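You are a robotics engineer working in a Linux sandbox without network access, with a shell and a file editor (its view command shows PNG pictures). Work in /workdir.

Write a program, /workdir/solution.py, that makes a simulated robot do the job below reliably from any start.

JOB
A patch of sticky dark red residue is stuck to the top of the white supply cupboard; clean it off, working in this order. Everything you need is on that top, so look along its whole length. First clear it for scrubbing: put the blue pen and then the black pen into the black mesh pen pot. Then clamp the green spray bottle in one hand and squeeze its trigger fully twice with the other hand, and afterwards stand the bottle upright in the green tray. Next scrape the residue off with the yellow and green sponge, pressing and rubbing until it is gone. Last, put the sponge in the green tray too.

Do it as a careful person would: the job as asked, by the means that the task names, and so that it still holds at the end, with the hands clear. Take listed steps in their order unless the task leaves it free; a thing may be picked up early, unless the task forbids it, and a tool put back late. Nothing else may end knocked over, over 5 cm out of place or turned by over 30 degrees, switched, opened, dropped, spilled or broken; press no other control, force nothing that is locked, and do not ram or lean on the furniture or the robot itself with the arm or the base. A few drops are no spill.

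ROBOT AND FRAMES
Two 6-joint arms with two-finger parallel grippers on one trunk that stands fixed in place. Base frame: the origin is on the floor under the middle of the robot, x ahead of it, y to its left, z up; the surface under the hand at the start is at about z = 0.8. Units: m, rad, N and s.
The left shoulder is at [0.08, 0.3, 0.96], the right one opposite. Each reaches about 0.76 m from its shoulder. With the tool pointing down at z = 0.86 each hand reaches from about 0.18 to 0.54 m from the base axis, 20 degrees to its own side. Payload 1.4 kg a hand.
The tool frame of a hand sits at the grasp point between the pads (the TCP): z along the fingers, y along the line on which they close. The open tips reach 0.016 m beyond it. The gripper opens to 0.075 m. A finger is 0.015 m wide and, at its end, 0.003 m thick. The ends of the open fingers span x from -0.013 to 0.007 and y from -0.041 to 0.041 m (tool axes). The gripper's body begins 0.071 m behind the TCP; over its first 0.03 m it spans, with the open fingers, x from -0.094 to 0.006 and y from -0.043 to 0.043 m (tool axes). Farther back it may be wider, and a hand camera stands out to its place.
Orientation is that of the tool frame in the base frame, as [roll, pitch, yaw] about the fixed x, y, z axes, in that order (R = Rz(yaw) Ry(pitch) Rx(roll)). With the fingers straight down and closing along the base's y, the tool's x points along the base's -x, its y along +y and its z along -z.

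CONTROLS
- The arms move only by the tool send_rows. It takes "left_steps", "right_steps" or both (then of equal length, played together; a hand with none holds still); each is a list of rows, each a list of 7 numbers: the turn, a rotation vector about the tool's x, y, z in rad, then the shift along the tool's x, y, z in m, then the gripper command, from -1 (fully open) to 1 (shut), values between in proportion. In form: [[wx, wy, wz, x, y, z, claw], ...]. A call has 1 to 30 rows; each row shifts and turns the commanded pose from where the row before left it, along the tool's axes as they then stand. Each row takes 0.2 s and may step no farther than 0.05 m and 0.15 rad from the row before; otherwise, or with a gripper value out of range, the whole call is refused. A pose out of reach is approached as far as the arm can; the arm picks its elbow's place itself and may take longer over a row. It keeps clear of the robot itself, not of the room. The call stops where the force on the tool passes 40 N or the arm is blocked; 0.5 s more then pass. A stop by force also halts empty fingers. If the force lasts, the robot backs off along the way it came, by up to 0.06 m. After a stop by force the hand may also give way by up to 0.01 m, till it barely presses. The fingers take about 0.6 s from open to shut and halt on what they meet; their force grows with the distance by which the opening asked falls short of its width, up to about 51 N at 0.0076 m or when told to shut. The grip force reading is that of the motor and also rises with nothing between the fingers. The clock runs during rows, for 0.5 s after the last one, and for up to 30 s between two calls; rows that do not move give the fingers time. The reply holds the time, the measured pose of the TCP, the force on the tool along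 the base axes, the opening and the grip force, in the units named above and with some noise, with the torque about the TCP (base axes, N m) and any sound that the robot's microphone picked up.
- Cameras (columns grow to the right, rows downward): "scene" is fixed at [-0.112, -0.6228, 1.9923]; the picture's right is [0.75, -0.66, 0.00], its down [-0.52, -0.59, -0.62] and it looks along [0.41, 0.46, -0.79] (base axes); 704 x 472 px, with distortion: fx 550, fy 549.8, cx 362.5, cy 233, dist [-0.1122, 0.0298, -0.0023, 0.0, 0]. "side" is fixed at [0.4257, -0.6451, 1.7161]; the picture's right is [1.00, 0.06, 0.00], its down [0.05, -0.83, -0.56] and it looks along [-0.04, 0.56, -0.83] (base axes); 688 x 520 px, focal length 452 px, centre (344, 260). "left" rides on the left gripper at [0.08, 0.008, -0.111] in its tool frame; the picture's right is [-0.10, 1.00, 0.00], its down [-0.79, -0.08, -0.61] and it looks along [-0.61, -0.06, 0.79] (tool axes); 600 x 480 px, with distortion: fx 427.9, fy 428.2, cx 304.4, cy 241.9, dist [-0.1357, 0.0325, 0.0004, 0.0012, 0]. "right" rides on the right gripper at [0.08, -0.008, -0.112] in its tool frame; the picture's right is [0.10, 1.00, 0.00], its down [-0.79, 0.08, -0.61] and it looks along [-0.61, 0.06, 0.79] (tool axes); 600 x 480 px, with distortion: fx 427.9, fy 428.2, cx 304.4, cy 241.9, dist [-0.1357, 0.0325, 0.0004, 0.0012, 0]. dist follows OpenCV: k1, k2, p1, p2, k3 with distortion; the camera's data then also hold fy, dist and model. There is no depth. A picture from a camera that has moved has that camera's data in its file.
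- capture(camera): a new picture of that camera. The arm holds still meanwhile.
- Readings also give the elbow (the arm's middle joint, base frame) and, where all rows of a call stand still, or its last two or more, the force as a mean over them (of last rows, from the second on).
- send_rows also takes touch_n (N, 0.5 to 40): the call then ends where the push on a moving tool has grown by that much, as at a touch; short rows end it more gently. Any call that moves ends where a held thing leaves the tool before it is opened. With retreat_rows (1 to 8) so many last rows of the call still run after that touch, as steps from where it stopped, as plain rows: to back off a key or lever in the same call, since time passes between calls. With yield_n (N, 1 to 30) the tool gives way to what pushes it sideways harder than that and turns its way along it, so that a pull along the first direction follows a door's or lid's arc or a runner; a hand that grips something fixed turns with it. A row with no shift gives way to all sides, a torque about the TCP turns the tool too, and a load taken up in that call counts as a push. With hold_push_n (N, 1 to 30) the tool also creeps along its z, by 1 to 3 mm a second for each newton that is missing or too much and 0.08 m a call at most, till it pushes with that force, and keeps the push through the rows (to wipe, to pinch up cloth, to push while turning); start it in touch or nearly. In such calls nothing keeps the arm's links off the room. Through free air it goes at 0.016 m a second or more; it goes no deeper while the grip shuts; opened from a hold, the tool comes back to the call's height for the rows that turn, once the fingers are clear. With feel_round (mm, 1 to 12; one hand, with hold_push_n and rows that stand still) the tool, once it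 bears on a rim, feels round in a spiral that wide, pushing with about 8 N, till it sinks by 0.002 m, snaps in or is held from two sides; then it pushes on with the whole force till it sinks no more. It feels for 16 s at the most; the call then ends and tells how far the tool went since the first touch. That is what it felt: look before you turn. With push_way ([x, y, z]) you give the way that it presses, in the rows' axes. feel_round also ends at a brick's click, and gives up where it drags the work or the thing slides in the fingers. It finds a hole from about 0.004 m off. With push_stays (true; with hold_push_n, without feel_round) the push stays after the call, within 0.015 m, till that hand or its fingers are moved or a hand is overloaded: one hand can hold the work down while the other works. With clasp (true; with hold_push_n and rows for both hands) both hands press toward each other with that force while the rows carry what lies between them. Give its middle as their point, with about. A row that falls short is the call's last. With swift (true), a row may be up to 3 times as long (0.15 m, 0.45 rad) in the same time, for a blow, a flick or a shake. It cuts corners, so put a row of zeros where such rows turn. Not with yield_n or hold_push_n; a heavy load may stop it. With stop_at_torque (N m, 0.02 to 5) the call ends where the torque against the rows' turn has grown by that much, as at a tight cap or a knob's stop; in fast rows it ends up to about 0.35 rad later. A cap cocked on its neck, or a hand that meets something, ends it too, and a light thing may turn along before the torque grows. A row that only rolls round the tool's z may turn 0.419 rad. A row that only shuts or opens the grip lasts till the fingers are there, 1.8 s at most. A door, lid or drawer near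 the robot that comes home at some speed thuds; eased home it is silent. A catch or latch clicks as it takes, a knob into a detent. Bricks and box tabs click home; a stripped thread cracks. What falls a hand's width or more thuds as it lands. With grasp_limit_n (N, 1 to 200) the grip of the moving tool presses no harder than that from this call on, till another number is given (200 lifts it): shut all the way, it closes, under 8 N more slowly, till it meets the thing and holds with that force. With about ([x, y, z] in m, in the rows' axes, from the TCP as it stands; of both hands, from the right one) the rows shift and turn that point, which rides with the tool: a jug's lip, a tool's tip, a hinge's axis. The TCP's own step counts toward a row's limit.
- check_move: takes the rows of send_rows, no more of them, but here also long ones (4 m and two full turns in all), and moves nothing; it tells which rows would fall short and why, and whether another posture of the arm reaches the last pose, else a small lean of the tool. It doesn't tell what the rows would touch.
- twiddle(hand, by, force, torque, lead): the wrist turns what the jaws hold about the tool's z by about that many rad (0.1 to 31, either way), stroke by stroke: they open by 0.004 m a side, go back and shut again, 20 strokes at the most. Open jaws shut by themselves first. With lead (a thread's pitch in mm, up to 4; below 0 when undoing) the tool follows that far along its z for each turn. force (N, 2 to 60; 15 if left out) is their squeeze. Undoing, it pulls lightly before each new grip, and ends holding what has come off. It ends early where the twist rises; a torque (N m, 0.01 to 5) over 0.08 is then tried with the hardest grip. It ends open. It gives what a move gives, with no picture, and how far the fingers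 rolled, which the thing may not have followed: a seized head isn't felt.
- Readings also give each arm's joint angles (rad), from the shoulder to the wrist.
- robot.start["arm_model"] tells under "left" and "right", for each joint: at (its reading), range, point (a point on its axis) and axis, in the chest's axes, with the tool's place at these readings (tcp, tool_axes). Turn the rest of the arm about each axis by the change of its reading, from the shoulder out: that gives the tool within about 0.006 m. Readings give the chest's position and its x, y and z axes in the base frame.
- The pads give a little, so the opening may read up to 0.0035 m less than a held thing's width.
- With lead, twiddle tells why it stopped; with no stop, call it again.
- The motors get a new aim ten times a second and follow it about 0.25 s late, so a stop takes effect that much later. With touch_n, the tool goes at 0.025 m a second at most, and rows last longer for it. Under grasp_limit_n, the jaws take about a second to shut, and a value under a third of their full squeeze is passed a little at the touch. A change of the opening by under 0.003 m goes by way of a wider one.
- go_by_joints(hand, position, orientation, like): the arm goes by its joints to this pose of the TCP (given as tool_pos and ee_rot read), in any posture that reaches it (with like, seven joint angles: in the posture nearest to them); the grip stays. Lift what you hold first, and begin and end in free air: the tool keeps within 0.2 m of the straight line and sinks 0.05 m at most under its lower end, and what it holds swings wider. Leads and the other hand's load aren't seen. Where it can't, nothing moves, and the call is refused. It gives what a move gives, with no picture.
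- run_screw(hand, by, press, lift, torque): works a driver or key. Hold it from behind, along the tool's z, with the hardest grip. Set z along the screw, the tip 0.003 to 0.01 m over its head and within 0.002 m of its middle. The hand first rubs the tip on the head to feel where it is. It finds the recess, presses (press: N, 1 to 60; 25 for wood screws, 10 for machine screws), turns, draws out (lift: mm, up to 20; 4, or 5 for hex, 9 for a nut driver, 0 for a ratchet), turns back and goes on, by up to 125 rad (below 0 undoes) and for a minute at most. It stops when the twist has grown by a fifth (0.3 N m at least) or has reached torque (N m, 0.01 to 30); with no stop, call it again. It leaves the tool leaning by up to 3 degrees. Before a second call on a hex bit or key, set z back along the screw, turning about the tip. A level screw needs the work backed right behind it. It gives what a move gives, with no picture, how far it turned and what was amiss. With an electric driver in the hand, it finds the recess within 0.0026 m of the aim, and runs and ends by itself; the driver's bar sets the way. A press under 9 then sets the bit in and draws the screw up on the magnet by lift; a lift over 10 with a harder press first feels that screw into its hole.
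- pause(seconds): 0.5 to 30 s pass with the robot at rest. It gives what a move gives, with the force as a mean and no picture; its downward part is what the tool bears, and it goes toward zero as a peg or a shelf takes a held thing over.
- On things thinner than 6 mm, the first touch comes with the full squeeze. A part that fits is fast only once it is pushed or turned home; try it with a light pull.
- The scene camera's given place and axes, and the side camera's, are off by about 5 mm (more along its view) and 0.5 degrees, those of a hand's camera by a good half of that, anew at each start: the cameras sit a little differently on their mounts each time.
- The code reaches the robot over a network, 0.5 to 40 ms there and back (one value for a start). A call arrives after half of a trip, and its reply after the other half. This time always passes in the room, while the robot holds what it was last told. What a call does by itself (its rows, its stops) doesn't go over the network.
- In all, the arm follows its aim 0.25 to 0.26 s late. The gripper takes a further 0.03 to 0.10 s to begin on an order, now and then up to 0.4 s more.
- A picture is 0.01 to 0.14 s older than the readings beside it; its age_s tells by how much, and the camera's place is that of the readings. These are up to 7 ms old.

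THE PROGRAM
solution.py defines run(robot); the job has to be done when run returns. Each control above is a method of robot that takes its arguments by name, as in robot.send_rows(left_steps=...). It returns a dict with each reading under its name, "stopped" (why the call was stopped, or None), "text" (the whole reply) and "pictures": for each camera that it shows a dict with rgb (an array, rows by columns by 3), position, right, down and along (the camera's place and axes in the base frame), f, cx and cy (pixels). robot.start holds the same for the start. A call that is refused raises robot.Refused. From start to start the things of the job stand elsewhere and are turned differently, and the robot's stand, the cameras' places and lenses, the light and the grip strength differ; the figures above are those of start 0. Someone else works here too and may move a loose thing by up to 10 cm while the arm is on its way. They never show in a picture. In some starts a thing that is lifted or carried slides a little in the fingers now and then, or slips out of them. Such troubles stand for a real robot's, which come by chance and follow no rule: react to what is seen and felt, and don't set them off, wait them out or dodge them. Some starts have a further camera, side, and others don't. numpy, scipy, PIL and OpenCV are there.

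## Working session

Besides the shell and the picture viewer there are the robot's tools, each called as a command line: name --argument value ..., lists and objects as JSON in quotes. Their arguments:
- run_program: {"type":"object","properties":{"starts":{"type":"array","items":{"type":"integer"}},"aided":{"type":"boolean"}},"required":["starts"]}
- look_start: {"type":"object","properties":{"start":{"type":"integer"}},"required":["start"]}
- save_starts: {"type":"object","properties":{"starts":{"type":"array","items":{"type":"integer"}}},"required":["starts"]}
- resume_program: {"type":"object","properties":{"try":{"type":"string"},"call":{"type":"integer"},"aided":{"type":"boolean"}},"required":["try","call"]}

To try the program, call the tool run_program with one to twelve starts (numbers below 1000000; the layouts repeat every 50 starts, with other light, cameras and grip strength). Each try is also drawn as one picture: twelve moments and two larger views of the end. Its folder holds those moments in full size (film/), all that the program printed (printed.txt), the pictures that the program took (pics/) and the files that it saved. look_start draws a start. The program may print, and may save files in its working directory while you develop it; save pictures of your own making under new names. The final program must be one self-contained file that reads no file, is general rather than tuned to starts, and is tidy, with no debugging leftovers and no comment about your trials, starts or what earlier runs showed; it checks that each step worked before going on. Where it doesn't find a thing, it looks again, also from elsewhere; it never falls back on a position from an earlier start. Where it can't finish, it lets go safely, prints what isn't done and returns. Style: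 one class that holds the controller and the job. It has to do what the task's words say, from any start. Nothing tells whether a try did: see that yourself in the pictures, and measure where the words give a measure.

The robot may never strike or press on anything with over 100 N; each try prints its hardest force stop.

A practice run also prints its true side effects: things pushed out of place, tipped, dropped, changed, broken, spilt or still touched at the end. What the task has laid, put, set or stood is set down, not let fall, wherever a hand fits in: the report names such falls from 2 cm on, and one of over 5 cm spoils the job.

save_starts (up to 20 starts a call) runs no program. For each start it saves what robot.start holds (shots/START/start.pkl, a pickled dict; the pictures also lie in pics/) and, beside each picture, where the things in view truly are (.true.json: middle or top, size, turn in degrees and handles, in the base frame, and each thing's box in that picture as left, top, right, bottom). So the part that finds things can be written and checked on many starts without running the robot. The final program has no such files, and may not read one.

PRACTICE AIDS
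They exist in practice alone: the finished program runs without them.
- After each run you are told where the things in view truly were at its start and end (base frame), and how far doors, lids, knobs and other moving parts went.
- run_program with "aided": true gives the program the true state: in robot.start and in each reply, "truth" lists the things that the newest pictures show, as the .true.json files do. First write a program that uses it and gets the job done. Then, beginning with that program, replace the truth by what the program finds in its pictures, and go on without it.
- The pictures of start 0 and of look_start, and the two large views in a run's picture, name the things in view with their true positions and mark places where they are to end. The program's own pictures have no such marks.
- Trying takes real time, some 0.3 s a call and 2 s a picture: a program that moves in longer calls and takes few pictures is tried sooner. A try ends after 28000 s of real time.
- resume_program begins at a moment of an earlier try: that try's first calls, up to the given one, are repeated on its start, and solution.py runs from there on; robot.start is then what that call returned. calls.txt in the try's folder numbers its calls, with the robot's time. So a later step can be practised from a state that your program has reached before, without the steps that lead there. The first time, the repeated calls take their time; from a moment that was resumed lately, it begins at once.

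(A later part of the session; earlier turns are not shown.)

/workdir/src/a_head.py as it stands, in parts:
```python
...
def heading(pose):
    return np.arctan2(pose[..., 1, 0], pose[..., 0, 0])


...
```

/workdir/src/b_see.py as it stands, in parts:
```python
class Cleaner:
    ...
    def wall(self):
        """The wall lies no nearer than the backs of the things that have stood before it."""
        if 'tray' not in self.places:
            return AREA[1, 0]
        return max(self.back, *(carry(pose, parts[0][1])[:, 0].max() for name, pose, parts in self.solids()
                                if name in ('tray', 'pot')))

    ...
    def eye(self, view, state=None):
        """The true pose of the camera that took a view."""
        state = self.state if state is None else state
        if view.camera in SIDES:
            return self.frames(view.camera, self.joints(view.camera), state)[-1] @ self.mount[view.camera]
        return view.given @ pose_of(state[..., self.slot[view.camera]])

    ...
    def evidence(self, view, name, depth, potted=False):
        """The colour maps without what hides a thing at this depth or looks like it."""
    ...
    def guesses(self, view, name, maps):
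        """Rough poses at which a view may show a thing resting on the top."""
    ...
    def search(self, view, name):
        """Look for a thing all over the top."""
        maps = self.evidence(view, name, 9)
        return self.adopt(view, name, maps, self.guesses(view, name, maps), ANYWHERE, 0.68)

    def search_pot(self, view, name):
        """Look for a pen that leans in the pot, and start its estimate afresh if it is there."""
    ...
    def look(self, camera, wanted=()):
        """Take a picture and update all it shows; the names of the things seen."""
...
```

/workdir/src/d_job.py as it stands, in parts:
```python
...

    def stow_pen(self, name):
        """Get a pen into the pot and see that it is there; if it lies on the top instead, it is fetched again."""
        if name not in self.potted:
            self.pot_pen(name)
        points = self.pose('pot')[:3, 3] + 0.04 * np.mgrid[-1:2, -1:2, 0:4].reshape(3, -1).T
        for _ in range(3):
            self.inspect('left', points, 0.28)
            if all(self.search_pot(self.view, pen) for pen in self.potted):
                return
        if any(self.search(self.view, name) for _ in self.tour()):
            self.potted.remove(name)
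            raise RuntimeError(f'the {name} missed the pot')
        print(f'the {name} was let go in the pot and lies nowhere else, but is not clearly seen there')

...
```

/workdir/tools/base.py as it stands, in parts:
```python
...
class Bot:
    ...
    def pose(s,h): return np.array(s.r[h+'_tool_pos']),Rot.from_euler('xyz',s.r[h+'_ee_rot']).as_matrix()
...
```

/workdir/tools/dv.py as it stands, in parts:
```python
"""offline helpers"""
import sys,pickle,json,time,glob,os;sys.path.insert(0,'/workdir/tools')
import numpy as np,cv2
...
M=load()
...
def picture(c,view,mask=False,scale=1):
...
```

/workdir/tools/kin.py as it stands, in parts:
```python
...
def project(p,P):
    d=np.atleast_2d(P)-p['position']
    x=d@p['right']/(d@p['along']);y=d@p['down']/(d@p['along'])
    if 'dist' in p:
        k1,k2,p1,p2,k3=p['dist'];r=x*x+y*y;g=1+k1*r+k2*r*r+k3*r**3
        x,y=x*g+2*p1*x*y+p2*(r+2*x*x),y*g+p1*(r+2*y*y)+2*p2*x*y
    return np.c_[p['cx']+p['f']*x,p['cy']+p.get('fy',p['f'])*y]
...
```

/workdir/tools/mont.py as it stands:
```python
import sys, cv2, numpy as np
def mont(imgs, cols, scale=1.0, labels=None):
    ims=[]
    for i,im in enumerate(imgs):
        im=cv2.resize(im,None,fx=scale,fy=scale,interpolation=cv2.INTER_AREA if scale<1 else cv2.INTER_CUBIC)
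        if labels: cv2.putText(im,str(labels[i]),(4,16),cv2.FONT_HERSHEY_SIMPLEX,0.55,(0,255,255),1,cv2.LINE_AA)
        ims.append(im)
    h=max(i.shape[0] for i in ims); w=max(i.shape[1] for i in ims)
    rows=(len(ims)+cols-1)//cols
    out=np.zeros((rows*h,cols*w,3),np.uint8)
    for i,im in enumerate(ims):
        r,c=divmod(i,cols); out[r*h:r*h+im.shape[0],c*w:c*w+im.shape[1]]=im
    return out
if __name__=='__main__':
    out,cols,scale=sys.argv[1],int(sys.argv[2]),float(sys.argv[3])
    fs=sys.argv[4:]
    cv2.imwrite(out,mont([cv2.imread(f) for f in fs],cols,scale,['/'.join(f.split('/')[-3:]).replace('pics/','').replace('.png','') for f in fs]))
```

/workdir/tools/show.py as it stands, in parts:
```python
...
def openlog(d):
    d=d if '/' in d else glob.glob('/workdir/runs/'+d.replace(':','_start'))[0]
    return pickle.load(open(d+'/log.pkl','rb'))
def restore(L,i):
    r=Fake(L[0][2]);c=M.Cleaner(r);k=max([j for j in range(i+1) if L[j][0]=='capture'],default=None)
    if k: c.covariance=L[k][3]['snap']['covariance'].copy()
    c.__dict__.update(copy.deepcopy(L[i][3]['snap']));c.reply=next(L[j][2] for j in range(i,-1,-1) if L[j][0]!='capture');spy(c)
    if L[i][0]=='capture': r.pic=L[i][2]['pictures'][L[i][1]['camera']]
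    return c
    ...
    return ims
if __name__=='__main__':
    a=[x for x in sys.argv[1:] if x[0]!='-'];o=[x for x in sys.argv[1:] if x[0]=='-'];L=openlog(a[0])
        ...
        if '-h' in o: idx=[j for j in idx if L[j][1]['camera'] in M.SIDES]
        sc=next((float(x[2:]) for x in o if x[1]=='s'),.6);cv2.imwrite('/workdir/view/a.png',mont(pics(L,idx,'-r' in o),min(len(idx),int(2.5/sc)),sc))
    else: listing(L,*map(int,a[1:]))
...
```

run_program --starts '[116,118,126,127,128,129,130,131,132,133]' --aided true

```text
start 116: the program ran to its end; ended at 483 s after 290 calls; force stops 0; side effects: none; picture: runs/049_start116/film.png
truly, at the start (base frame, m): pen middle [0.459, 0.106, 0.805], turned 92.0 degrees; pen pot middle [0.677, 0.249, 0.849], turned -7.0 degrees; pen middle [0.423, -0.009, 0.805], turned 170.0 degrees; small spray bottle middle [0.448, -0.1, 0.912], turned -180.0 degrees; small spray bottle trigger middle [0.479, -0.1, 0.98], turned to -0.0 degrees (shut 0.0, open 20.0); returns tray top [0.62, -0.06, 0.803], turned 0.0 degrees; sponge middle [0.492, -0.332, 0.816]; returns tray middle [0.62, -0.06, 0.825], turned 180.0 degrees; whiteboard wiper middle [0.62, -0.4, 0.814], turned -180.0 degrees; packed tray middle [0.476, 0.5, 0.755], turned -90.0 degrees; right supply cupboard door middle [0.325, -0.299, 0.541], turned to 0.0 degrees (shut 0.0, open 108.0); left supply cupboard door middle [0.325, 0.099, 0.541], turned to 0.0 degrees (shut 0.0, open 108.0)
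truly, at the end (base frame, m): pen middle [0.675, 0.24, 0.863], turned -49.0 degrees; pen pot middle [0.677, 0.249, 0.849], turned -7.0 degrees; pen middle [0.675, 0.255, 0.863], turned -31.0 degrees; small spray bottle middle [0.61, 0.008, 0.915], turned -155.0 degrees; small spray bottle trigger middle [0.637, 0.021, 0.983], turned to -0.0 degrees (shut 0.0, open 20.0); returns tray top [0.62, -0.06, 0.803], turned 0.0 degrees; sponge middle [0.605, -0.104, 0.819]; returns tray middle [0.62, -0.06, 0.825], turned 180.0 degrees
truly, parts that move: small spray bottle trigger turns from 0 (shut) to 20 (open) degrees: -0 at the start, -0 to 20 on the way, -0 at the end; right supply cupboard door turns from 0 (shut) to 108 (open) degrees: 0 at the start, 0 to 0 on the way, 0 at the end; left supply cupboard door turns from 0 (shut) to 108 (open) degrees: 0 at the start, 0 to 0 on the way, 0 at the end
setback: no free way for the right arm
all done
cpu 47

start 118: the program ran to its end; ended at 573 s after 361 calls; force stops 0; side effects: none; picture: runs/049_start118/film.png
truly, at the start (base frame, m): pen middle [0.525, 0.336, 0.805], turned -157.0 degrees; pen pot middle [0.566, 0.228, 0.849], turned 90.0 degrees; pen middle [0.393, 0.116, 0.805], turned 70.0 degrees; small spray bottle middle [0.421, 0.002, 0.912], turned 4.0 degrees; small spray bottle trigger middle [0.39, 0.001, 0.98], turned to -0.0 degrees (shut 0.0, open 20.0); returns tray top [0.62, 0.04, 0.803], turned 0.0 degrees; sponge middle [0.425, -0.287, 0.816]; returns tray middle [0.62, 0.04, 0.825], turned 180.0 degrees; packed tray middle [0.476, 0.6, 0.755], turned -90.0 degrees; whiteboard wiper middle [0.62, -0.3, 0.814], turned -180.0 degrees; right supply cupboard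 door middle [0.325, -0.199, 0.541], turned to 0.0 degrees (shut 0.0, open 108.0)
truly, at the end (base frame, m): pen middle [0.572, 0.233, 0.862], turned 176.0 degrees; pen pot middle [0.566, 0.228, 0.849], turned 90.0 degrees; pen middle [0.573, 0.215, 0.864], turned 8.0 degrees; small spray bottle middle [0.651, 0.093, 0.915], turned 154.0 degrees; small spray bottle trigger middle [0.678, 0.079, 0.983], turned to -0.0 degrees (shut 0.0, open 20.0); returns tray top [0.62, 0.04, 0.803], turned 0.0 degrees; sponge middle [0.628, -0.004, 0.819]; returns tray middle [0.62, 0.04, 0.825], turned 180.0 degrees
truly, parts that move: small spray bottle trigger turns from 0 (shut) to 20 (open) degrees: -0 at the start, -0 to 20 on the way, -0 at the end; right supply cupboard door turns from 0 (shut) to 108 (open) degrees: 0 at the start, 0 to 0 on the way, 0 at the end; left supply cupboard door turns from 0 (shut) to 108 (open) degrees: 0 at the start, 0 to 0 on the way, 0 at the end
all done
cpu 38

start 126: the program ran to its end; ended at 466 s after 311 calls; force stops 0; side effects: none; picture: runs/049_start126/film.png
truly, at the start (base frame, m): pen middle [0.377, 0.225, 0.805], turned -1.0 degrees; pen pot middle [0.525, 0.219, 0.849], turned -10.0 degrees; pen middle [0.395, 0.032, 0.805], turned -37.0 degrees; small spray bottle middle [0.367, -0.088, 0.912], turned -21.0 degrees; small spray bottle trigger middle [0.339, -0.077, 0.98], turned to -0.0 degrees (shut 0.0, open 20.0); returns tray top [0.582, -0.032, 0.803], turned 175.0 degrees; sponge middle [0.426, -0.437, 0.816]; returns tray middle [0.582, -0.032, 0.825], turned -5.0 degrees; whiteboard wiper middle [0.57, -0.4, 0.814], turned -180.0 degrees; packed tray middle [0.426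, 0.5, 0.755], turned -90.0 degrees; right supply cupboard door middle [0.275, -0.299, 0.541], turned to 0.0 degrees (shut 0.0, open 108.0); left supply cupboard door middle [0.275, 0.099, 0.541], turned to 0.0 degrees (shut 0.0, open 108.0)
truly, at the end (base frame, m): pen middle [0.53, 0.212, 0.862], turned -21.0 degrees; pen pot middle [0.525, 0.219, 0.849], turned -9.0 degrees; pen middle [0.535, 0.223, 0.863], turned -25.0 degrees; small spray bottle middle [0.615, 0.02, 0.915], turned 163.0 degrees; small spray bottle trigger middle [0.644, 0.011, 0.983], turned to -0.0 degrees (shut 0.0, open 20.0); returns tray top [0.582, -0.032, 0.803], turned 175.0 degrees; sponge middle [0.573, -0.078, 0.819]; returns tray middle [0.582, -0.032, 0.825], turned -5.0 degrees
truly, parts that move: small spray bottle trigger turns from 0 (shut) to 20 (open) degrees: -0 at the start, -0 to 20 on the way, -0 at the end; right supply cupboard door turns from 0 (shut) to 108 (open) degrees: 0 at the start, 0 to 0 on the way, 0 at the end; left supply cupboard door turns from 0 (shut) to 108 (open) degrees: 0 at the start, 0 to 0 on the way, 0 at the end
setback: the bottle slipped out of the fingers
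all done
cpu 41

start 127: the program ran to its end; ended at 729 s after 338 calls; force stops 0; side effects: none; picture: runs/049_start127/film.png
truly, at the start (base frame, m): pen middle [0.4, 0.215, 0.805], turned 29.0 degrees; pen pot middle [0.594, 0.27, 0.849], turned 80.0 degrees; pen middle [0.389, 0.107, 0.805], turned -178.0 degrees; small spray bottle middle [0.439, 0.024, 0.912], turned 65.0 degrees; small spray bottle trigger middle [0.426, -0.003, 0.98], turned to -0.0 degrees (shut 0.0, open 20.0); returns tray top [0.638, 0.046, 0.803], turned -179.0 degrees; sponge middle [0.465, -0.32, 0.816]; returns tray middle [0.638, 0.046, 0.825], turned 1.0 degrees; whiteboard wiper middle [0.62, -0.35, 0.814], turned -180.0 degrees; packed tray middle [0.476, 0.55, 0.755], turned -90.0 degrees; right supply cupboard door middle [0.325, -0.249, 0.541], turned to 0.0 degrees (shut 0.0, open 108.0); left supply cupboard door middle [0.325, 0.149, 0.541], turned to 0.0 degrees (shut 0.0, open 108.0)
truly, at the end (base frame, m): pen middle [0.6, 0.268, 0.862], turned -11.0 degrees; pen pot middle [0.594, 0.27, 0.849], turned 80.0 degrees; pen middle [0.602, 0.28, 0.864], turned 160.0 degrees; small spray bottle middle [0.439, 0.024, 0.912], turned 65.0 degrees; small spray bottle trigger middle [0.426, -0.003, 0.98], turned to -0.0 degrees (shut 0.0, open 20.0); returns tray top [0.638, 0.046, 0.803], turned -179.0 degrees; sponge middle [0.465, -0.32, 0.816]; returns tray middle [0.638, 0.046, 0.825], turned 1.0 degrees
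truly, parts that move: small spray bottle trigger turns from 0 (shut) to 20 (open) degrees: -0 at the start, -0 to -0 on the way, -0 at the end; right supply cupboard door turns from 0 (shut) to 108 (open) degrees: 0 at the start, 0 to 0 on the way, 0 at the end; left supply cupboard door turns from 0 (shut) to 108 (open) degrees: 0 at the start, 0 to 0 on the way, 0 at the end
setback: the black pen missed the pot
setback: no grip on the black pen
setback: the black pen is not to be found
setback: no grip on the black pen
setback: no grip on the black pen
setback: no grip on the black pen
setback: no grip on the black pen
setback: no grip on the black pen
setback: no grip on the black pen
setback: no grip on the black pen
setback: no grip on the black pen
setback: no grip on the black pen
not done: the black pen into the pot; two squeezes of the trigger; the bottle into the tray; scrubbing off the residue; the sponge into the tray
cpu 90

start 128: the program ran to its end; ended at 582 s after 363 calls; force stops 0; side effects: none; picture: runs/049_start128/film.png
truly, at the start (base frame, m): pen middle [0.403, 0.249, 0.805], turned 137.0 degrees; pen pot middle [0.682, 0.258, 0.849], turned -102.0 degrees; pen middle [0.387, 0.077, 0.805], turned -126.0 degrees; small spray bottle middle [0.386, -0.053, 0.912], turned 1.0 degrees; small spray bottle trigger middle [0.355, -0.054, 0.98], turned to -0.0 degrees (shut 0.0, open 20.0); returns tray top [0.612, 0.017, 0.803], turned 86.0 degrees; sponge middle [0.416, -0.329, 0.816]; returns tray middle [0.612, 0.017, 0.825], turned -94.0 degrees; whiteboard wiper middle [0.62, -0.35, 0.814], turned -180.0 degrees; packed tray middle [0.476, 0.55, 0.755], turned -90.0 degrees; right supply cupboard door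 middle [0.325, -0.249, 0.541], turned to 0.0 degrees (shut 0.0, open 108.0); left supply cupboard door middle [0.325, 0.149, 0.541], turned to 0.0 degrees (shut 0.0, open 108.0)
truly, at the end (base frame, m): pen middle [0.687, 0.254, 0.862], turned 170.0 degrees; pen pot middle [0.682, 0.258, 0.849], turned -102.0 degrees; pen middle [0.691, 0.272, 0.864], turned 166.0 degrees; small spray bottle middle [0.573, 0.055, 0.915], turned 173.0 degrees; small spray bottle trigger middle [0.603, 0.051, 0.983], turned to -0.0 degrees (shut 0.0, open 20.0); returns tray top [0.613, 0.017, 0.803], turned 86.0 degrees; sponge middle [0.642, -0.032, 0.819]; returns tray middle [0.613, 0.017, 0.825], turned -94.0 degrees
truly, parts that move: small spray bottle trigger turns from 0 (shut) to 20 (open) degrees: -0 at the start, -0 to 20 on the way, -0 at the end; right supply cupboard door turns from 0 (shut) to 108 (open) degrees: 0 at the start, 0 to 0 on the way, 0 at the end; left supply cupboard door turns from 0 (shut) to 108 (open) degrees: 0 at the start, 0 to 0 on the way, 0 at the end
all done
cpu 42

start 129: the program ran to its end; ended at 463 s after 279 calls; force stops 0; side effects: none; picture: runs/049_start129/film.png
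truly, at the start (base frame, m): pen middle [0.359, 0.216, 0.805], turned -89.0 degrees; pen pot middle [0.54, 0.245, 0.849], turned -146.0 degrees; pen middle [0.35, 0.006, 0.805], turned -115.0 degrees; small spray bottle middle [0.398, -0.1, 0.912], turned -180.0 degrees; small spray bottle trigger middle [0.429, -0.1, 0.98], turned to -0.0 degrees (shut 0.0, open 20.0); sponge middle [0.4, -0.399, 0.816]; returns tray middle [0.573, -0.093, 0.825], turned 178.0 degrees; whiteboard wiper middle [0.57, -0.4, 0.814], turned -180.0 degrees; packed tray middle [0.426, 0.5, 0.755], turned -90.0 degrees; right supply cupboard door middle [0.275, -0.299, 0.541], turned to 0.0 degrees (shut 0.0, open 108.0); left supply cupboard door middle [0.275, 0.099, 0.541], turned to 0.0 degrees (shut 0.0, open 108.0)
truly, at the end (base frame, m): pen middle [0.546, 0.24, 0.863], turned -165.0 degrees; pen pot middle [0.54, 0.245, 0.849], turned -146.0 degrees; pen middle [0.545, 0.259, 0.864], turned -178.0 degrees; small spray bottle middle [0.568, -0.023, 0.915], turned -163.0 degrees; small spray bottle trigger middle [0.597, -0.014, 0.983], turned to -0.0 degrees (shut 0.0, open 20.0); returns tray top [0.574, -0.093, 0.803], turned -3.0 degrees; sponge middle [0.566, -0.135, 0.819]; returns tray middle [0.574, -0.093, 0.825], turned 177.0 degrees
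truly, parts that move: small spray bottle trigger turns from 0 (shut) to 20 (open) degrees: -0 at the start, -0 to 20 on the way, -0 at the end; right supply cupboard door turns from 0 (shut) to 108 (open) degrees: 0 at the start, 0 to 0 on the way, 0 at the end; left supply cupboard door turns from 0 (shut) to 108 (open) degrees: 0 at the start, 0 to 0 on the way, 0 at the end
setback: the black pen is not seen at its place
all done
cpu 45

start 130: the program ran to its end; ended at 514 s after 308 calls; force stops 0; side effects: none; picture: runs/049_start130/film.png
truly, at the start (base frame, m): pen middle [0.451, 0.235, 0.805], turned -43.0 degrees; pen pot middle [0.615, 0.145, 0.849], turned -23.0 degrees; pen middle [0.411, 0.034, 0.805], turned 78.0 degrees; small spray bottle middle [0.496, -0.072, 0.912], turned 127.0 degrees; small spray bottle trigger middle [0.515, -0.096, 0.98], turned to -0.0 degrees (shut 0.0, open 20.0); returns tray top [0.67, -0.06, 0.803], turned 0.0 degrees; sponge middle [0.599, -0.287, 0.816]; returns tray middle [0.67, -0.06, 0.825], turned 180.0 degrees; packed tray middle [0.526, 0.5, 0.755], turned -90.0 degrees; whiteboard wiper middle [0.67, -0.4, 0.814], turned -180.0 degrees; right supply cupboard door middle [0.375, -0.299, 0.541], turned to 0.0 degrees (shut 0.0, open 108.0); left supply cupboard door middle [0.375, 0.099, 0.541], turned to 0.0 degrees (shut 0.0, open 108.0)
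truly, at the end (base frame, m): pen middle [0.618, 0.152, 0.864], turned 28.0 degrees; pen pot middle [0.615, 0.145, 0.849], turned -23.0 degrees; pen middle [0.627, 0.141, 0.865], turned 43.0 degrees; small spray bottle middle [0.662, -0.001, 0.915], turned 158.0 degrees; small spray bottle trigger middle [0.69, -0.012, 0.983], turned to -0.0 degrees (shut 0.0, open 20.0); returns tray top [0.671, -0.06, 0.803], turned 0.0 degrees; sponge middle [0.661, -0.11, 0.819]; returns tray middle [0.671, -0.06, 0.825], turned 180.0 degrees
truly, parts that move: small spray bottle trigger turns from 0 (shut) to 20 (open) degrees: -0 at the start, -0 to 20 on the way, -0 at the end; right supply cupboard door turns from 0 (shut) to 108 (open) degrees: 0 at the start, 0 to 0 on the way, 0 at the end; left supply cupboard door turns from 0 (shut) to 108 (open) degrees: 0 at the start, 0 to 0 on the way, 0 at the end
all done
cpu 35

start 131: the program ran to its end; ended at 627 s after 368 calls; force stops 0; side effects: none; picture: runs/049_start131/film.png
truly, at the start (base frame, m): pen middle [0.449, 0.139, 0.805], turned 170.0 degrees; pen pot middle [0.737, 0.226, 0.849], turned -104.0 degrees; pen middle [0.484, -0.011, 0.805], turned 3.0 degrees; small spray bottle middle [0.492, -0.089, 0.912], turned 162.0 degrees; small spray bottle trigger middle [0.521, -0.098, 0.98], turned to -0.0 degrees (shut 0.0, open 20.0); returns tray top [0.67, -0.06, 0.803], turned 0.0 degrees; sponge middle [0.451, -0.377, 0.816]; returns tray middle [0.67, -0.06, 0.825], turned 180.0 degrees; packed tray middle [0.526, 0.5, 0.755], turned -90.0 degrees; whiteboard wiper middle [0.67, -0.4, 0.814], turned -180.0 degrees; right supply cupboard door middle [0.375, -0.299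, 0.541], turned to 0.0 degrees (shut 0.0, open 108.0); left supply cupboard door middle [0.375, 0.099, 0.541], turned to 0.0 degrees (shut 0.0, open 108.0)
truly, at the end (base frame, m): pen middle [0.741, 0.223, 0.862], turned 136.0 degrees; pen pot middle [0.737, 0.226, 0.849], turned -104.0 degrees; pen middle [0.723, 0.245, 0.871], turned -11.0 degrees; small spray bottle middle [0.661, 0.0, 0.915], turned -162.0 degrees; small spray bottle trigger middle [0.69, 0.01, 0.983], turned to -0.0 degrees (shut 0.0, open 20.0); returns tray top [0.671, -0.06, 0.803], turned 0.0 degrees; sponge middle [0.674, -0.105, 0.819]; returns tray middle [0.671, -0.06, 0.825], turned 180.0 degrees
truly, parts that move: small spray bottle trigger turns from 0 (shut) to 20 (open) degrees: -0 at the start, -0 to 20 on the way, -0 at the end; right supply cupboard door turns from 0 (shut) to 108 (open) degrees: 0 at the start, 0 to 0 on the way, 0 at the end; left supply cupboard door turns from 0 (shut) to 108 (open) degrees: 0 at the start, 0 to 0 on the way, 0 at the end
all done
cpu 41

start 132: the program ran to its end; ended at 569 s after 342 calls; force stops 0; side effects: none; picture: runs/049_start132/film.png
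truly, at the start (base frame, m): pen middle [0.339, 0.373, 0.805], turned 157.0 degrees; pen pot middle [0.57, 0.313, 0.849], turned -165.0 degrees; pen middle [0.355, 0.206, 0.805], turned -13.0 degrees; small spray bottle middle [0.419, 0.099, 0.912], turned -100.0 degrees; small spray bottle trigger middle [0.425, 0.13, 0.98], turned to -0.0 degrees (shut 0.0, open 20.0); returns tray top [0.593, 0.057, 0.803], turned 178.0 degrees; sponge middle [0.391, -0.315, 0.816]; returns tray middle [0.593, 0.057, 0.825], turned -2.0 degrees; whiteboard wiper middle [0.57, -0.3, 0.814], turned -180.0 degrees; packed tray middle [0.426, 0.6, 0.755], turned -90.0 degrees; right supply cupboard door middle [0.275, -0.199, 0.541], turned to 0.0 degrees (shut 0.0, open 108.0); left supply cupboard door middle [0.275, 0.199, 0.541], turned to 0.0 degrees (shut 0.0, open 108.0)
truly, at the end (base frame, m): pen middle [0.577, 0.31, 0.863], turned -160.0 degrees; pen pot middle [0.57, 0.313, 0.849], turned -165.0 degrees; pen middle [0.585, 0.329, 0.87], turned -1.0 degrees; small spray bottle middle [0.581, 0.113, 0.915], turned -143.0 degrees; small spray bottle trigger middle [0.605, 0.131, 0.983], turned to -0.0 degrees (shut 0.0, open 20.0); returns tray top [0.594, 0.058, 0.803], turned 178.0 degrees; sponge middle [0.619, 0.02, 0.819]; returns tray middle [0.594, 0.058, 0.825], turned -2.0 degrees
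truly, parts that move: small spray bottle trigger turns from 0 (shut) to 20 (open) degrees: -0 at the start, -0 to 20 on the way, -0 at the end; right supply cupboard door turns from 0 (shut) to 108 (open) degrees: 0 at the start, 0 to 0 on the way, 0 at the end; left supply cupboard door turns from 0 (shut) to 108 (open) degrees: 0 at the start, 0 to 0 on the way, 0 at the end
setback: the blue pen slipped out of the fingers
setback: the black pen has moved
all done
cpu 41

start 133: the program ran to its end; ended at 410 s after 245 calls; force stops 0; side effects: none; picture: runs/049_start133/film.png
truly, at the start (base frame, m): pen middle [0.394, 0.228, 0.805], turned 99.0 degrees; pen pot middle [0.588, 0.202, 0.849], turned -65.0 degrees; pen middle [0.385, 0.098, 0.805], turned 156.0 degrees; small spray bottle middle [0.39, -0.081, 0.912], turned -180.0 degrees; small spray bottle trigger middle [0.421, -0.081, 0.98], turned to -0.0 degrees (shut 0.0, open 20.0); returns tray top [0.57, -0.06, 0.803], turned 0.0 degrees; sponge middle [0.508, -0.279, 0.816]; returns tray middle [0.57, -0.06, 0.825], turned 180.0 degrees; whiteboard wiper middle [0.57, -0.4, 0.814], turned -180.0 degrees; packed tray middle [0.426, 0.5, 0.755], turned -90.0 degrees; right supply cupboard door middle [0.275, -0.299, 0.541], turned to 0.0 degrees (shut 0.0, open 108.0); left supply cupboard door middle [0.275, 0.099, 0.541], turned to 0.0 degrees (shut 0.0, open 108.0)
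truly, at the end (base frame, m): pen middle [0.598, 0.191, 0.866], turned -16.0 degrees; pen pot middle [0.588, 0.202, 0.849], turned -65.0 degrees; pen middle [0.592, 0.206, 0.863], turned -179.0 degrees; small spray bottle middle [0.589, 0.006, 0.915], turned -155.0 degrees; small spray bottle trigger middle [0.617, 0.018, 0.983], turned to -0.0 degrees (shut 0.0, open 20.0); returns tray top [0.571, -0.059, 0.803], turned 0.0 degrees; sponge middle [0.566, -0.103, 0.819]; returns tray middle [0.571, -0.059, 0.825], turned 180.0 degrees
truly, parts that move: small spray bottle trigger turns from 0 (shut) to 20 (open) degrees: -0 at the start, -0 to 20 on the way, -0 at the end; right supply cupboard door turns from 0 (shut) to 108 (open) degrees: 0 at the start, 0 to 0 on the way, 0 at the end; left supply cupboard door turns from 0 (shut) to 108 (open) degrees: 0 at the start, 0 to 0 on the way, 0 at the end
all done
cpu 34
```

```bash
cd /workdir; cat runs/049_start127/notes.txt | head -14; cat > /tmp/t84.py <<'E'
import sys;sys.path.insert(0,'/workdir/tools')
from show import *
L=openlog('049:127')
k=next(int(l.split(':')[0]) for l in open('/workdir/runs/049_start127/notes.txt') if 'missed the pot' in l)
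idx=[i for i in range(1,k) if L[i][0]=='capture' and 'stow_pen' in L[i][3]['fn'] and 'pot_pen' not in L[i][3]['fn']]
print(k,idx,[L[i][3]['snap']['potted'] for i in idx])
c=restore(L,k);print(c.pose('black pen')[:3],c.pose('pot')[:3,3],c.wall())
ims=[]
for i in idx:
    c=restore(L,i);c.look(L[i][1]['camera'])
    if 'tour' in L[i][3]['fn']: r=c.search(c.view,'black pen')
    else: r=[c.search_pot(c.view,p) for p in c.potted]
    print(i,r);im=picture(c,c.view);cv2.putText(im,'%d %s'%(i,r),(4,470),0,.8,(0,255,255),2);ims.append(im)
cv2.imwrite('view/a.png',mont(ims,3,.85))
E
python3 /tmp/t84.py; sed -n 40,70p tools/dv.py
```

```text
16: pen grip 0.3294
26: blue pen spot 0.5971
31: check pen True [ 0.005  0.024 -0.     0.001 -0.     0.003]
44: pen grip 2.662
56: black pen spot 2.484
61: check pen True [-0.002 -0.012  0.001  0.002  0.    -0.   ]
94: SETBACK the black pen missed the pot
122: pen grip inf
122: SETBACK no grip on the black pen
151: SETBACK the black pen is not to be found
168: pen grip inf
168: SETBACK no grip on the black pen
185: pen grip inf
185: SETBACK no grip on the black pen
94 [40, 71, 73, 75, 78, 80, 83, 86, 88, 90, 93] [['blue pen'], ['blue pen', 'black pen'], ['blue pen', 'black pen'], ['blue pen', 'black pen'], ['blue pen', 'black pen'], ['blue pen', 'black pen'], ['blue pen', 'black pen'], ['blue pen', 'black pen'], ['blue pen', 'black pen'], ['blue pen', 'black pen'], ['blue pen', 'black pen']]
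[[ 1.    -0.009 -0.     0.699]
 [ 0.009  1.    -0.    -0.096]
 [ 0.     0.     1.     0.805]] [0.602 0.275 0.8  ] 0.7508331877706343
40 [True]
71 [True, False]
73 [True, False]
75 [True, False]
78 False
80 False
83 False
86 False
88 False
90 False
93 True
        for p,o,v in zip(rim.pixels,off,vis):
            if np.abs(p).max()<3000: cv2.circle(im,tuple(np.rint(((p+.5)*scale-.5)*8).astype(int)),5,(160,160,160) if not v else (255,255,0) if abs(o)<1.5 else (0,0,255) if np.isnan(o) else (255,0,255),-1,cv2.LINE_AA,3)
    for n in c.places:
        T=np.linalg.inv(c.eye(view))@c.pose(n);dots(M.THINGS[n].parts,T,c.evidence(view,n,np.linalg.norm(M.carry(T,M.THINGS[n].parts[0][1]).mean(0))))
    if view.camera in M.SIDES: dots(M.gripper(c.reply[view.camera+'_opening']).parts,np.linalg.inv(c.mount[view.camera]),view.maps)
    if mask:
        d=cv2.resize(c.cover(view)[0],im.shape[1::-1],interpolation=cv2.INTER_NEAREST)<50;e=cv2.morphologyEx(d.astype('uint8'),cv2.MORPH_GRADIENT,np.ones((2,2)))>0;im[e]=(0,255,255)
    return im
class Fake:
    def __init__(s,start): s.start=start;s.pic=None
    def capture(s,camera): return {'pictures':{camera:s.pic}}
def spy(c):
    cap=c.capture
    def f(cam): c.view=cap(cam);return c.view
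    c.capture=f
NAMES={'returns tray':'tray','small spray bottle':'bottle','whiteboard wiper':'wiper','pen pot':'pot','sponge':'sponge'}
MID={'tray':(0,0,.025),'bottle':(.0085,0,.1125),'wiper':(0,0,.014),'pot':(0,0,.049),'sponge':(0,0,.016),'blue pen':(0,0,0),'black pen':(0,0,0)}
def versus(c,things,names=None):
    out=[]
    for n in M.THINGS:
        if n not in c.places or (names is not None and n not in names): continue
        P=c.pose(n);p=M.carry(P,[MID[n]])[0];ts=[t for t in things if 'centre' in t and (NAMES.get(t['name'])==n or t['name']=='pen'==n[-3:])]
        if not ts: continue
        t=min(ts,key=lambda t:np.linalg.norm(t['centre']-p));e=1e3*(p-t['centre'])
        tilt=np.degrees(np.arcsin(abs(P[2,0])) if 'pen' in n else np.arccos(min(1,P[2,2])))
        out.append('%s%s %.0f %.0f %.0f'%(n[:3],'*'*(n in c.holder),*e)+(' t%.0f/%s'%(tilt,t.get('tilt','')) if tilt>2 or t.get('tilt',0)>2 else ''))
    return ' | '.join(out)
```

View /workdir/view/a.png

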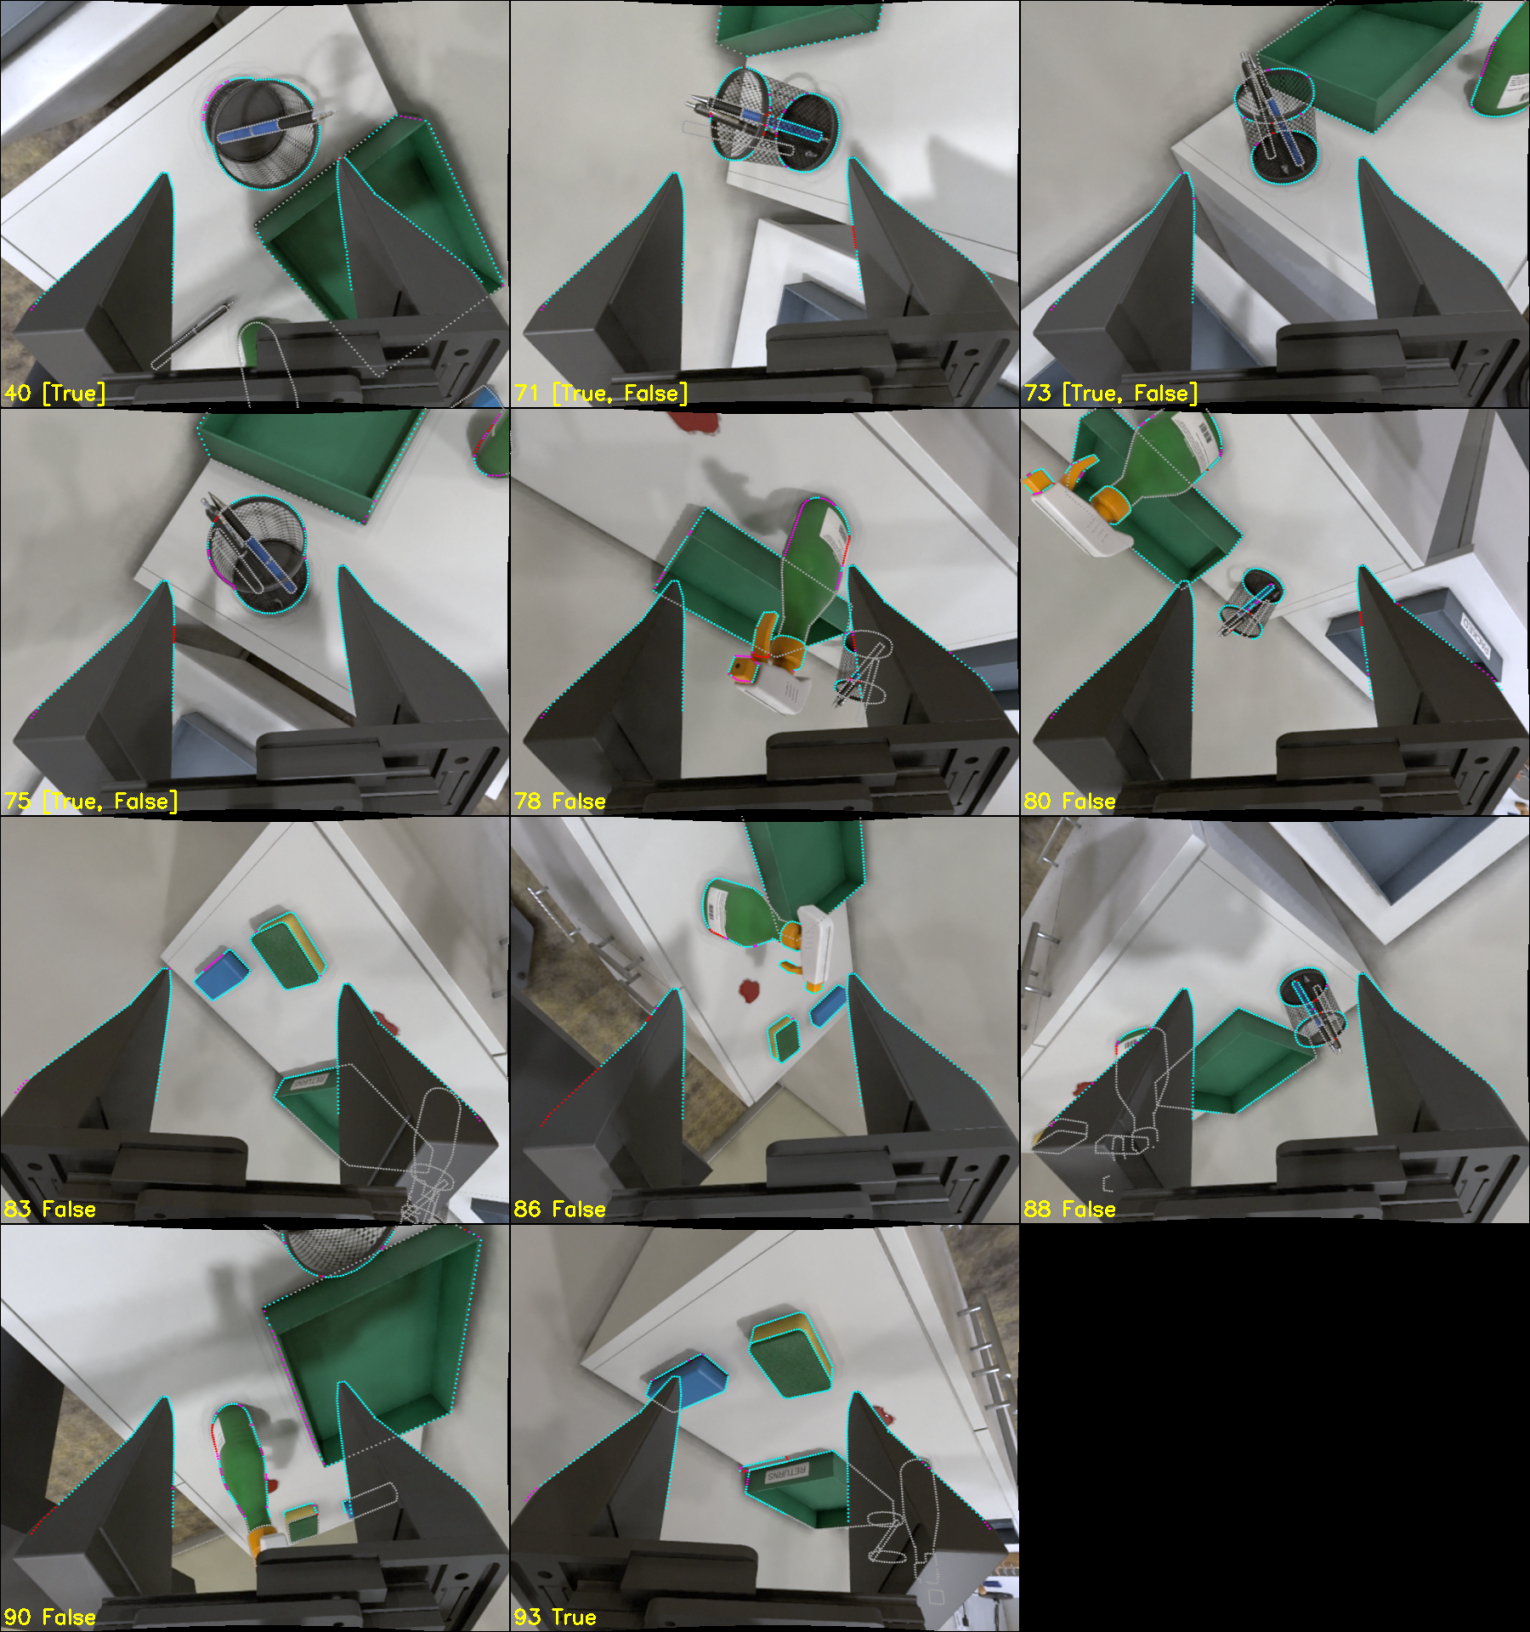

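```bash
cd /workdir; nproc; cat > /tmp/t85.py <<'E'
import sys;sys.path.insert(0,'/workdir/tools')
import os;os.environ['OMP_NUM_THREADS']='1';os.environ['OPENBLAS_NUM_THREADS']='1'
from show import *
from multiprocessing import Pool
cv2.setNumThreads(1)
def one(d):
    L=openlog(d);out=[];n=[0,0,0,0];ims=[]
    checks=[len([1 for e in L[1:] if e[0]=='capture' and e[3]['fn'][2:4]==['inspect','stow_pen'] and len(e[3]['snap']['potted'])==k]) for k in (1,2)]
    done=False
    for i,(nm,kw,rep,note) in enumerate(L):
        if nm!='capture': continue
        s=note['snap'];done|='black pen' in s['potted']
        if 'black pen' in s['holder'] or 'tray' not in s['places']: continue
        c=restore(L,i)
        if done: c.potted=['blue pen','black pen']
        seen=c.look(kw['camera'])
        if not done and 'black pen' not in seen: continue
        before=c.pose('black pen')
        maps=c.evidence(c.view,'black pen',9);g=c.guesses(c.view,'black pen',maps)
        r=c.search(c.view,'black pen');p=c.pose('black pen')
        n[2*done]+=1;n[2*done+1]+=r
        if r and (done or np.linalg.norm(p[:2,3]-before[:2,3])>.03):
            out.append('%s %d %s %s yaw %.0f score %.2f in tray frame %s'%(d,i,kw['camera'],p[:2,3],np.degrees(M.heading(p)),max(x.score for x in g),(np.linalg.inv(c.pose('tray'))@p)[:2,3]))
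            px=M.project(c.view,(np.linalg.inv(c.eye(c.view))@p)[:3,3]);im=picture(c,c.view)
            im=cv2.getRectSubPix(im,(200,200),tuple(map(float,px)));cv2.putText(im,'%s %d'%(d[4:],i),(4,15),0,.5,(0,255,255),1);ims.append(im)
    return d,n,checks,out,ims
if __name__=='__main__':
    ims=[]
    for d,n,checks,out,im in Pool(4).map(one,sys.argv[1:]):
        print(d,'true %d/%d false %d/%d'%(n[1],n[0],n[3],n[2]),'pot looks',checks);[print('   ',o) for o in out[:6]];ims+=im[:6]
    if ims: cv2.imwrite('view/a.png',mont(ims,min(len(ims),6),1.3))
E
time python3 /tmp/t85.py 049:116 049:118 049:{126..133}
```

```text
2
049:116 true 10/13 false 2/36 pot looks [1, 2]
    049:116 159 side [0.418 0.353] yaw -180 score 0.34 in tray frame [-0.205  0.413]
    049:116 290 side [ 0.633 -0.436] yaw -0 score 0.34 in tray frame [ 0.008 -0.376]
049:118 true 7/7 false 2/45 pot looks [1, 1]
    049:118 208 right [ 0.601 -0.111] yaw 180 score 0.34 in tray frame [-0.029 -0.152]
    049:118 210 right [ 0.622 -0.114] yaw 179 score 0.35 in tray frame [-0.008 -0.155]
049:126 true 9/13 false 7/47 pot looks [1, 1]
    049:126 167 side [0.681 0.344] yaw 108 score 0.41 in tray frame [-0.061 -0.389]
    049:126 218 side [0.68  0.345] yaw 107 score 0.48 in tray frame [-0.061 -0.387]
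    049:126 232 side [0.681 0.345] yaw 107 score 0.48 in tray frame [-0.061 -0.387]
    049:126 240 side [0.681 0.345] yaw 107 score 0.48 in tray frame [-0.061 -0.387]
    049:126 295 side [0.68  0.345] yaw 108 score 0.47 in tray frame [-0.056 -0.385]
    049:126 299 side [0.68  0.345] yaw 108 score 0.45 in tray frame [-0.055 -0.387]
049:127 true 10/11 false 7/88 pot looks [1, 3]
    049:127 8 side [0.398 0.109] yaw 3 score 0.86 in tray frame [-0.242  0.069]
    049:127 10 right [0.387 0.111] yaw 4 score 0.74 in tray frame [-0.253  0.067]
    049:127 75 left [0.547 0.363] yaw 179 score 0.55 in tray frame [-0.092  0.315]
    049:127 93 right [ 0.699 -0.096] yaw 0 score 0.35 in tray frame [ 0.047 -0.147]
    049:127 121 right [ 0.641 -0.097] yaw 3 score 0.32 in tray frame [-0.01  -0.145]
    049:127 167 right [ 0.692 -0.1  ] yaw 0 score 0.31 in tray frame [ 0.042 -0.149]
049:128 true 14/14 false 13/47 pot looks [1, 1]
    049:128 10 right [ 0.679 -0.11 ] yaw 175 score 0.37 in tray frame [-0.114 -0.072]
    049:128 22 left [0.411 0.103] yaw 54 score 0.32 in tray frame [0.075 0.209]
    049:128 115 scene [0.706 0.388] yaw 132 score 0.42 in tray frame [ 0.38  -0.061]
    049:128 116 side [0.54  0.408] yaw 1 score 0.33 in tray frame [0.386 0.108]
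    049:128 167 scene [0.706 0.389] yaw 132 score 0.44 in tray frame [ 0.38 -0.06]
    049:128 168 side [0.539 0.408] yaw 0 score 0.31 in tray frame [0.387 0.108]
049:129 true 10/11 false 0/35 pot looks [1, 1]
049:130 true 12/14 false 0/37 pot looks [1, 1]
049:131 true 13/15 false 4/40 pot looks [1, 1]
    049:131 140 side [ 0.671 -0.51 ] yaw 179 score 0.32 in tray frame [-0.003 -0.446]
    049:131 162 scene [0.419 0.409] yaw 90 score 0.34 in tray frame [-0.259  0.472]
    049:131 351 side [ 0.67  -0.509] yaw 179 score 0.32 in tray frame [-0.003 -0.445]
    049:131 368 side [ 0.67  -0.509] yaw 179 score 0.31 in tray frame [-0.004 -0.445]
049:132 true 17/19 false 12/37 pot looks [1, 1]
    049:132 10 right [0.386 0.195] yaw 166 score 0.67 in tray frame [-0.209  0.134]
    049:132 20 left [0.383 0.198] yaw 168 score 0.40 in tray frame [-0.219  0.137]
    049:132 65 left [0.416 0.233] yaw 170 score 0.49 in tray frame [-0.188  0.174]
    049:132 150 side [ 0.588 -0.075] yaw -3 score 0.38 in tray frame [-0.003 -0.129]
    049:132 163 scene [0.262 0.299] yaw 91 score 0.32 in tray frame [-0.341  0.234]
    049:132 164 side [0.351 0.43 ] yaw 180 score 0.39 in tray frame [-0.256  0.368]
049:133 true 8/9 false 0/35 pot looks [1, 1]
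real	2m28.142s
user	4m48.004s
sys	0m3.432s
```

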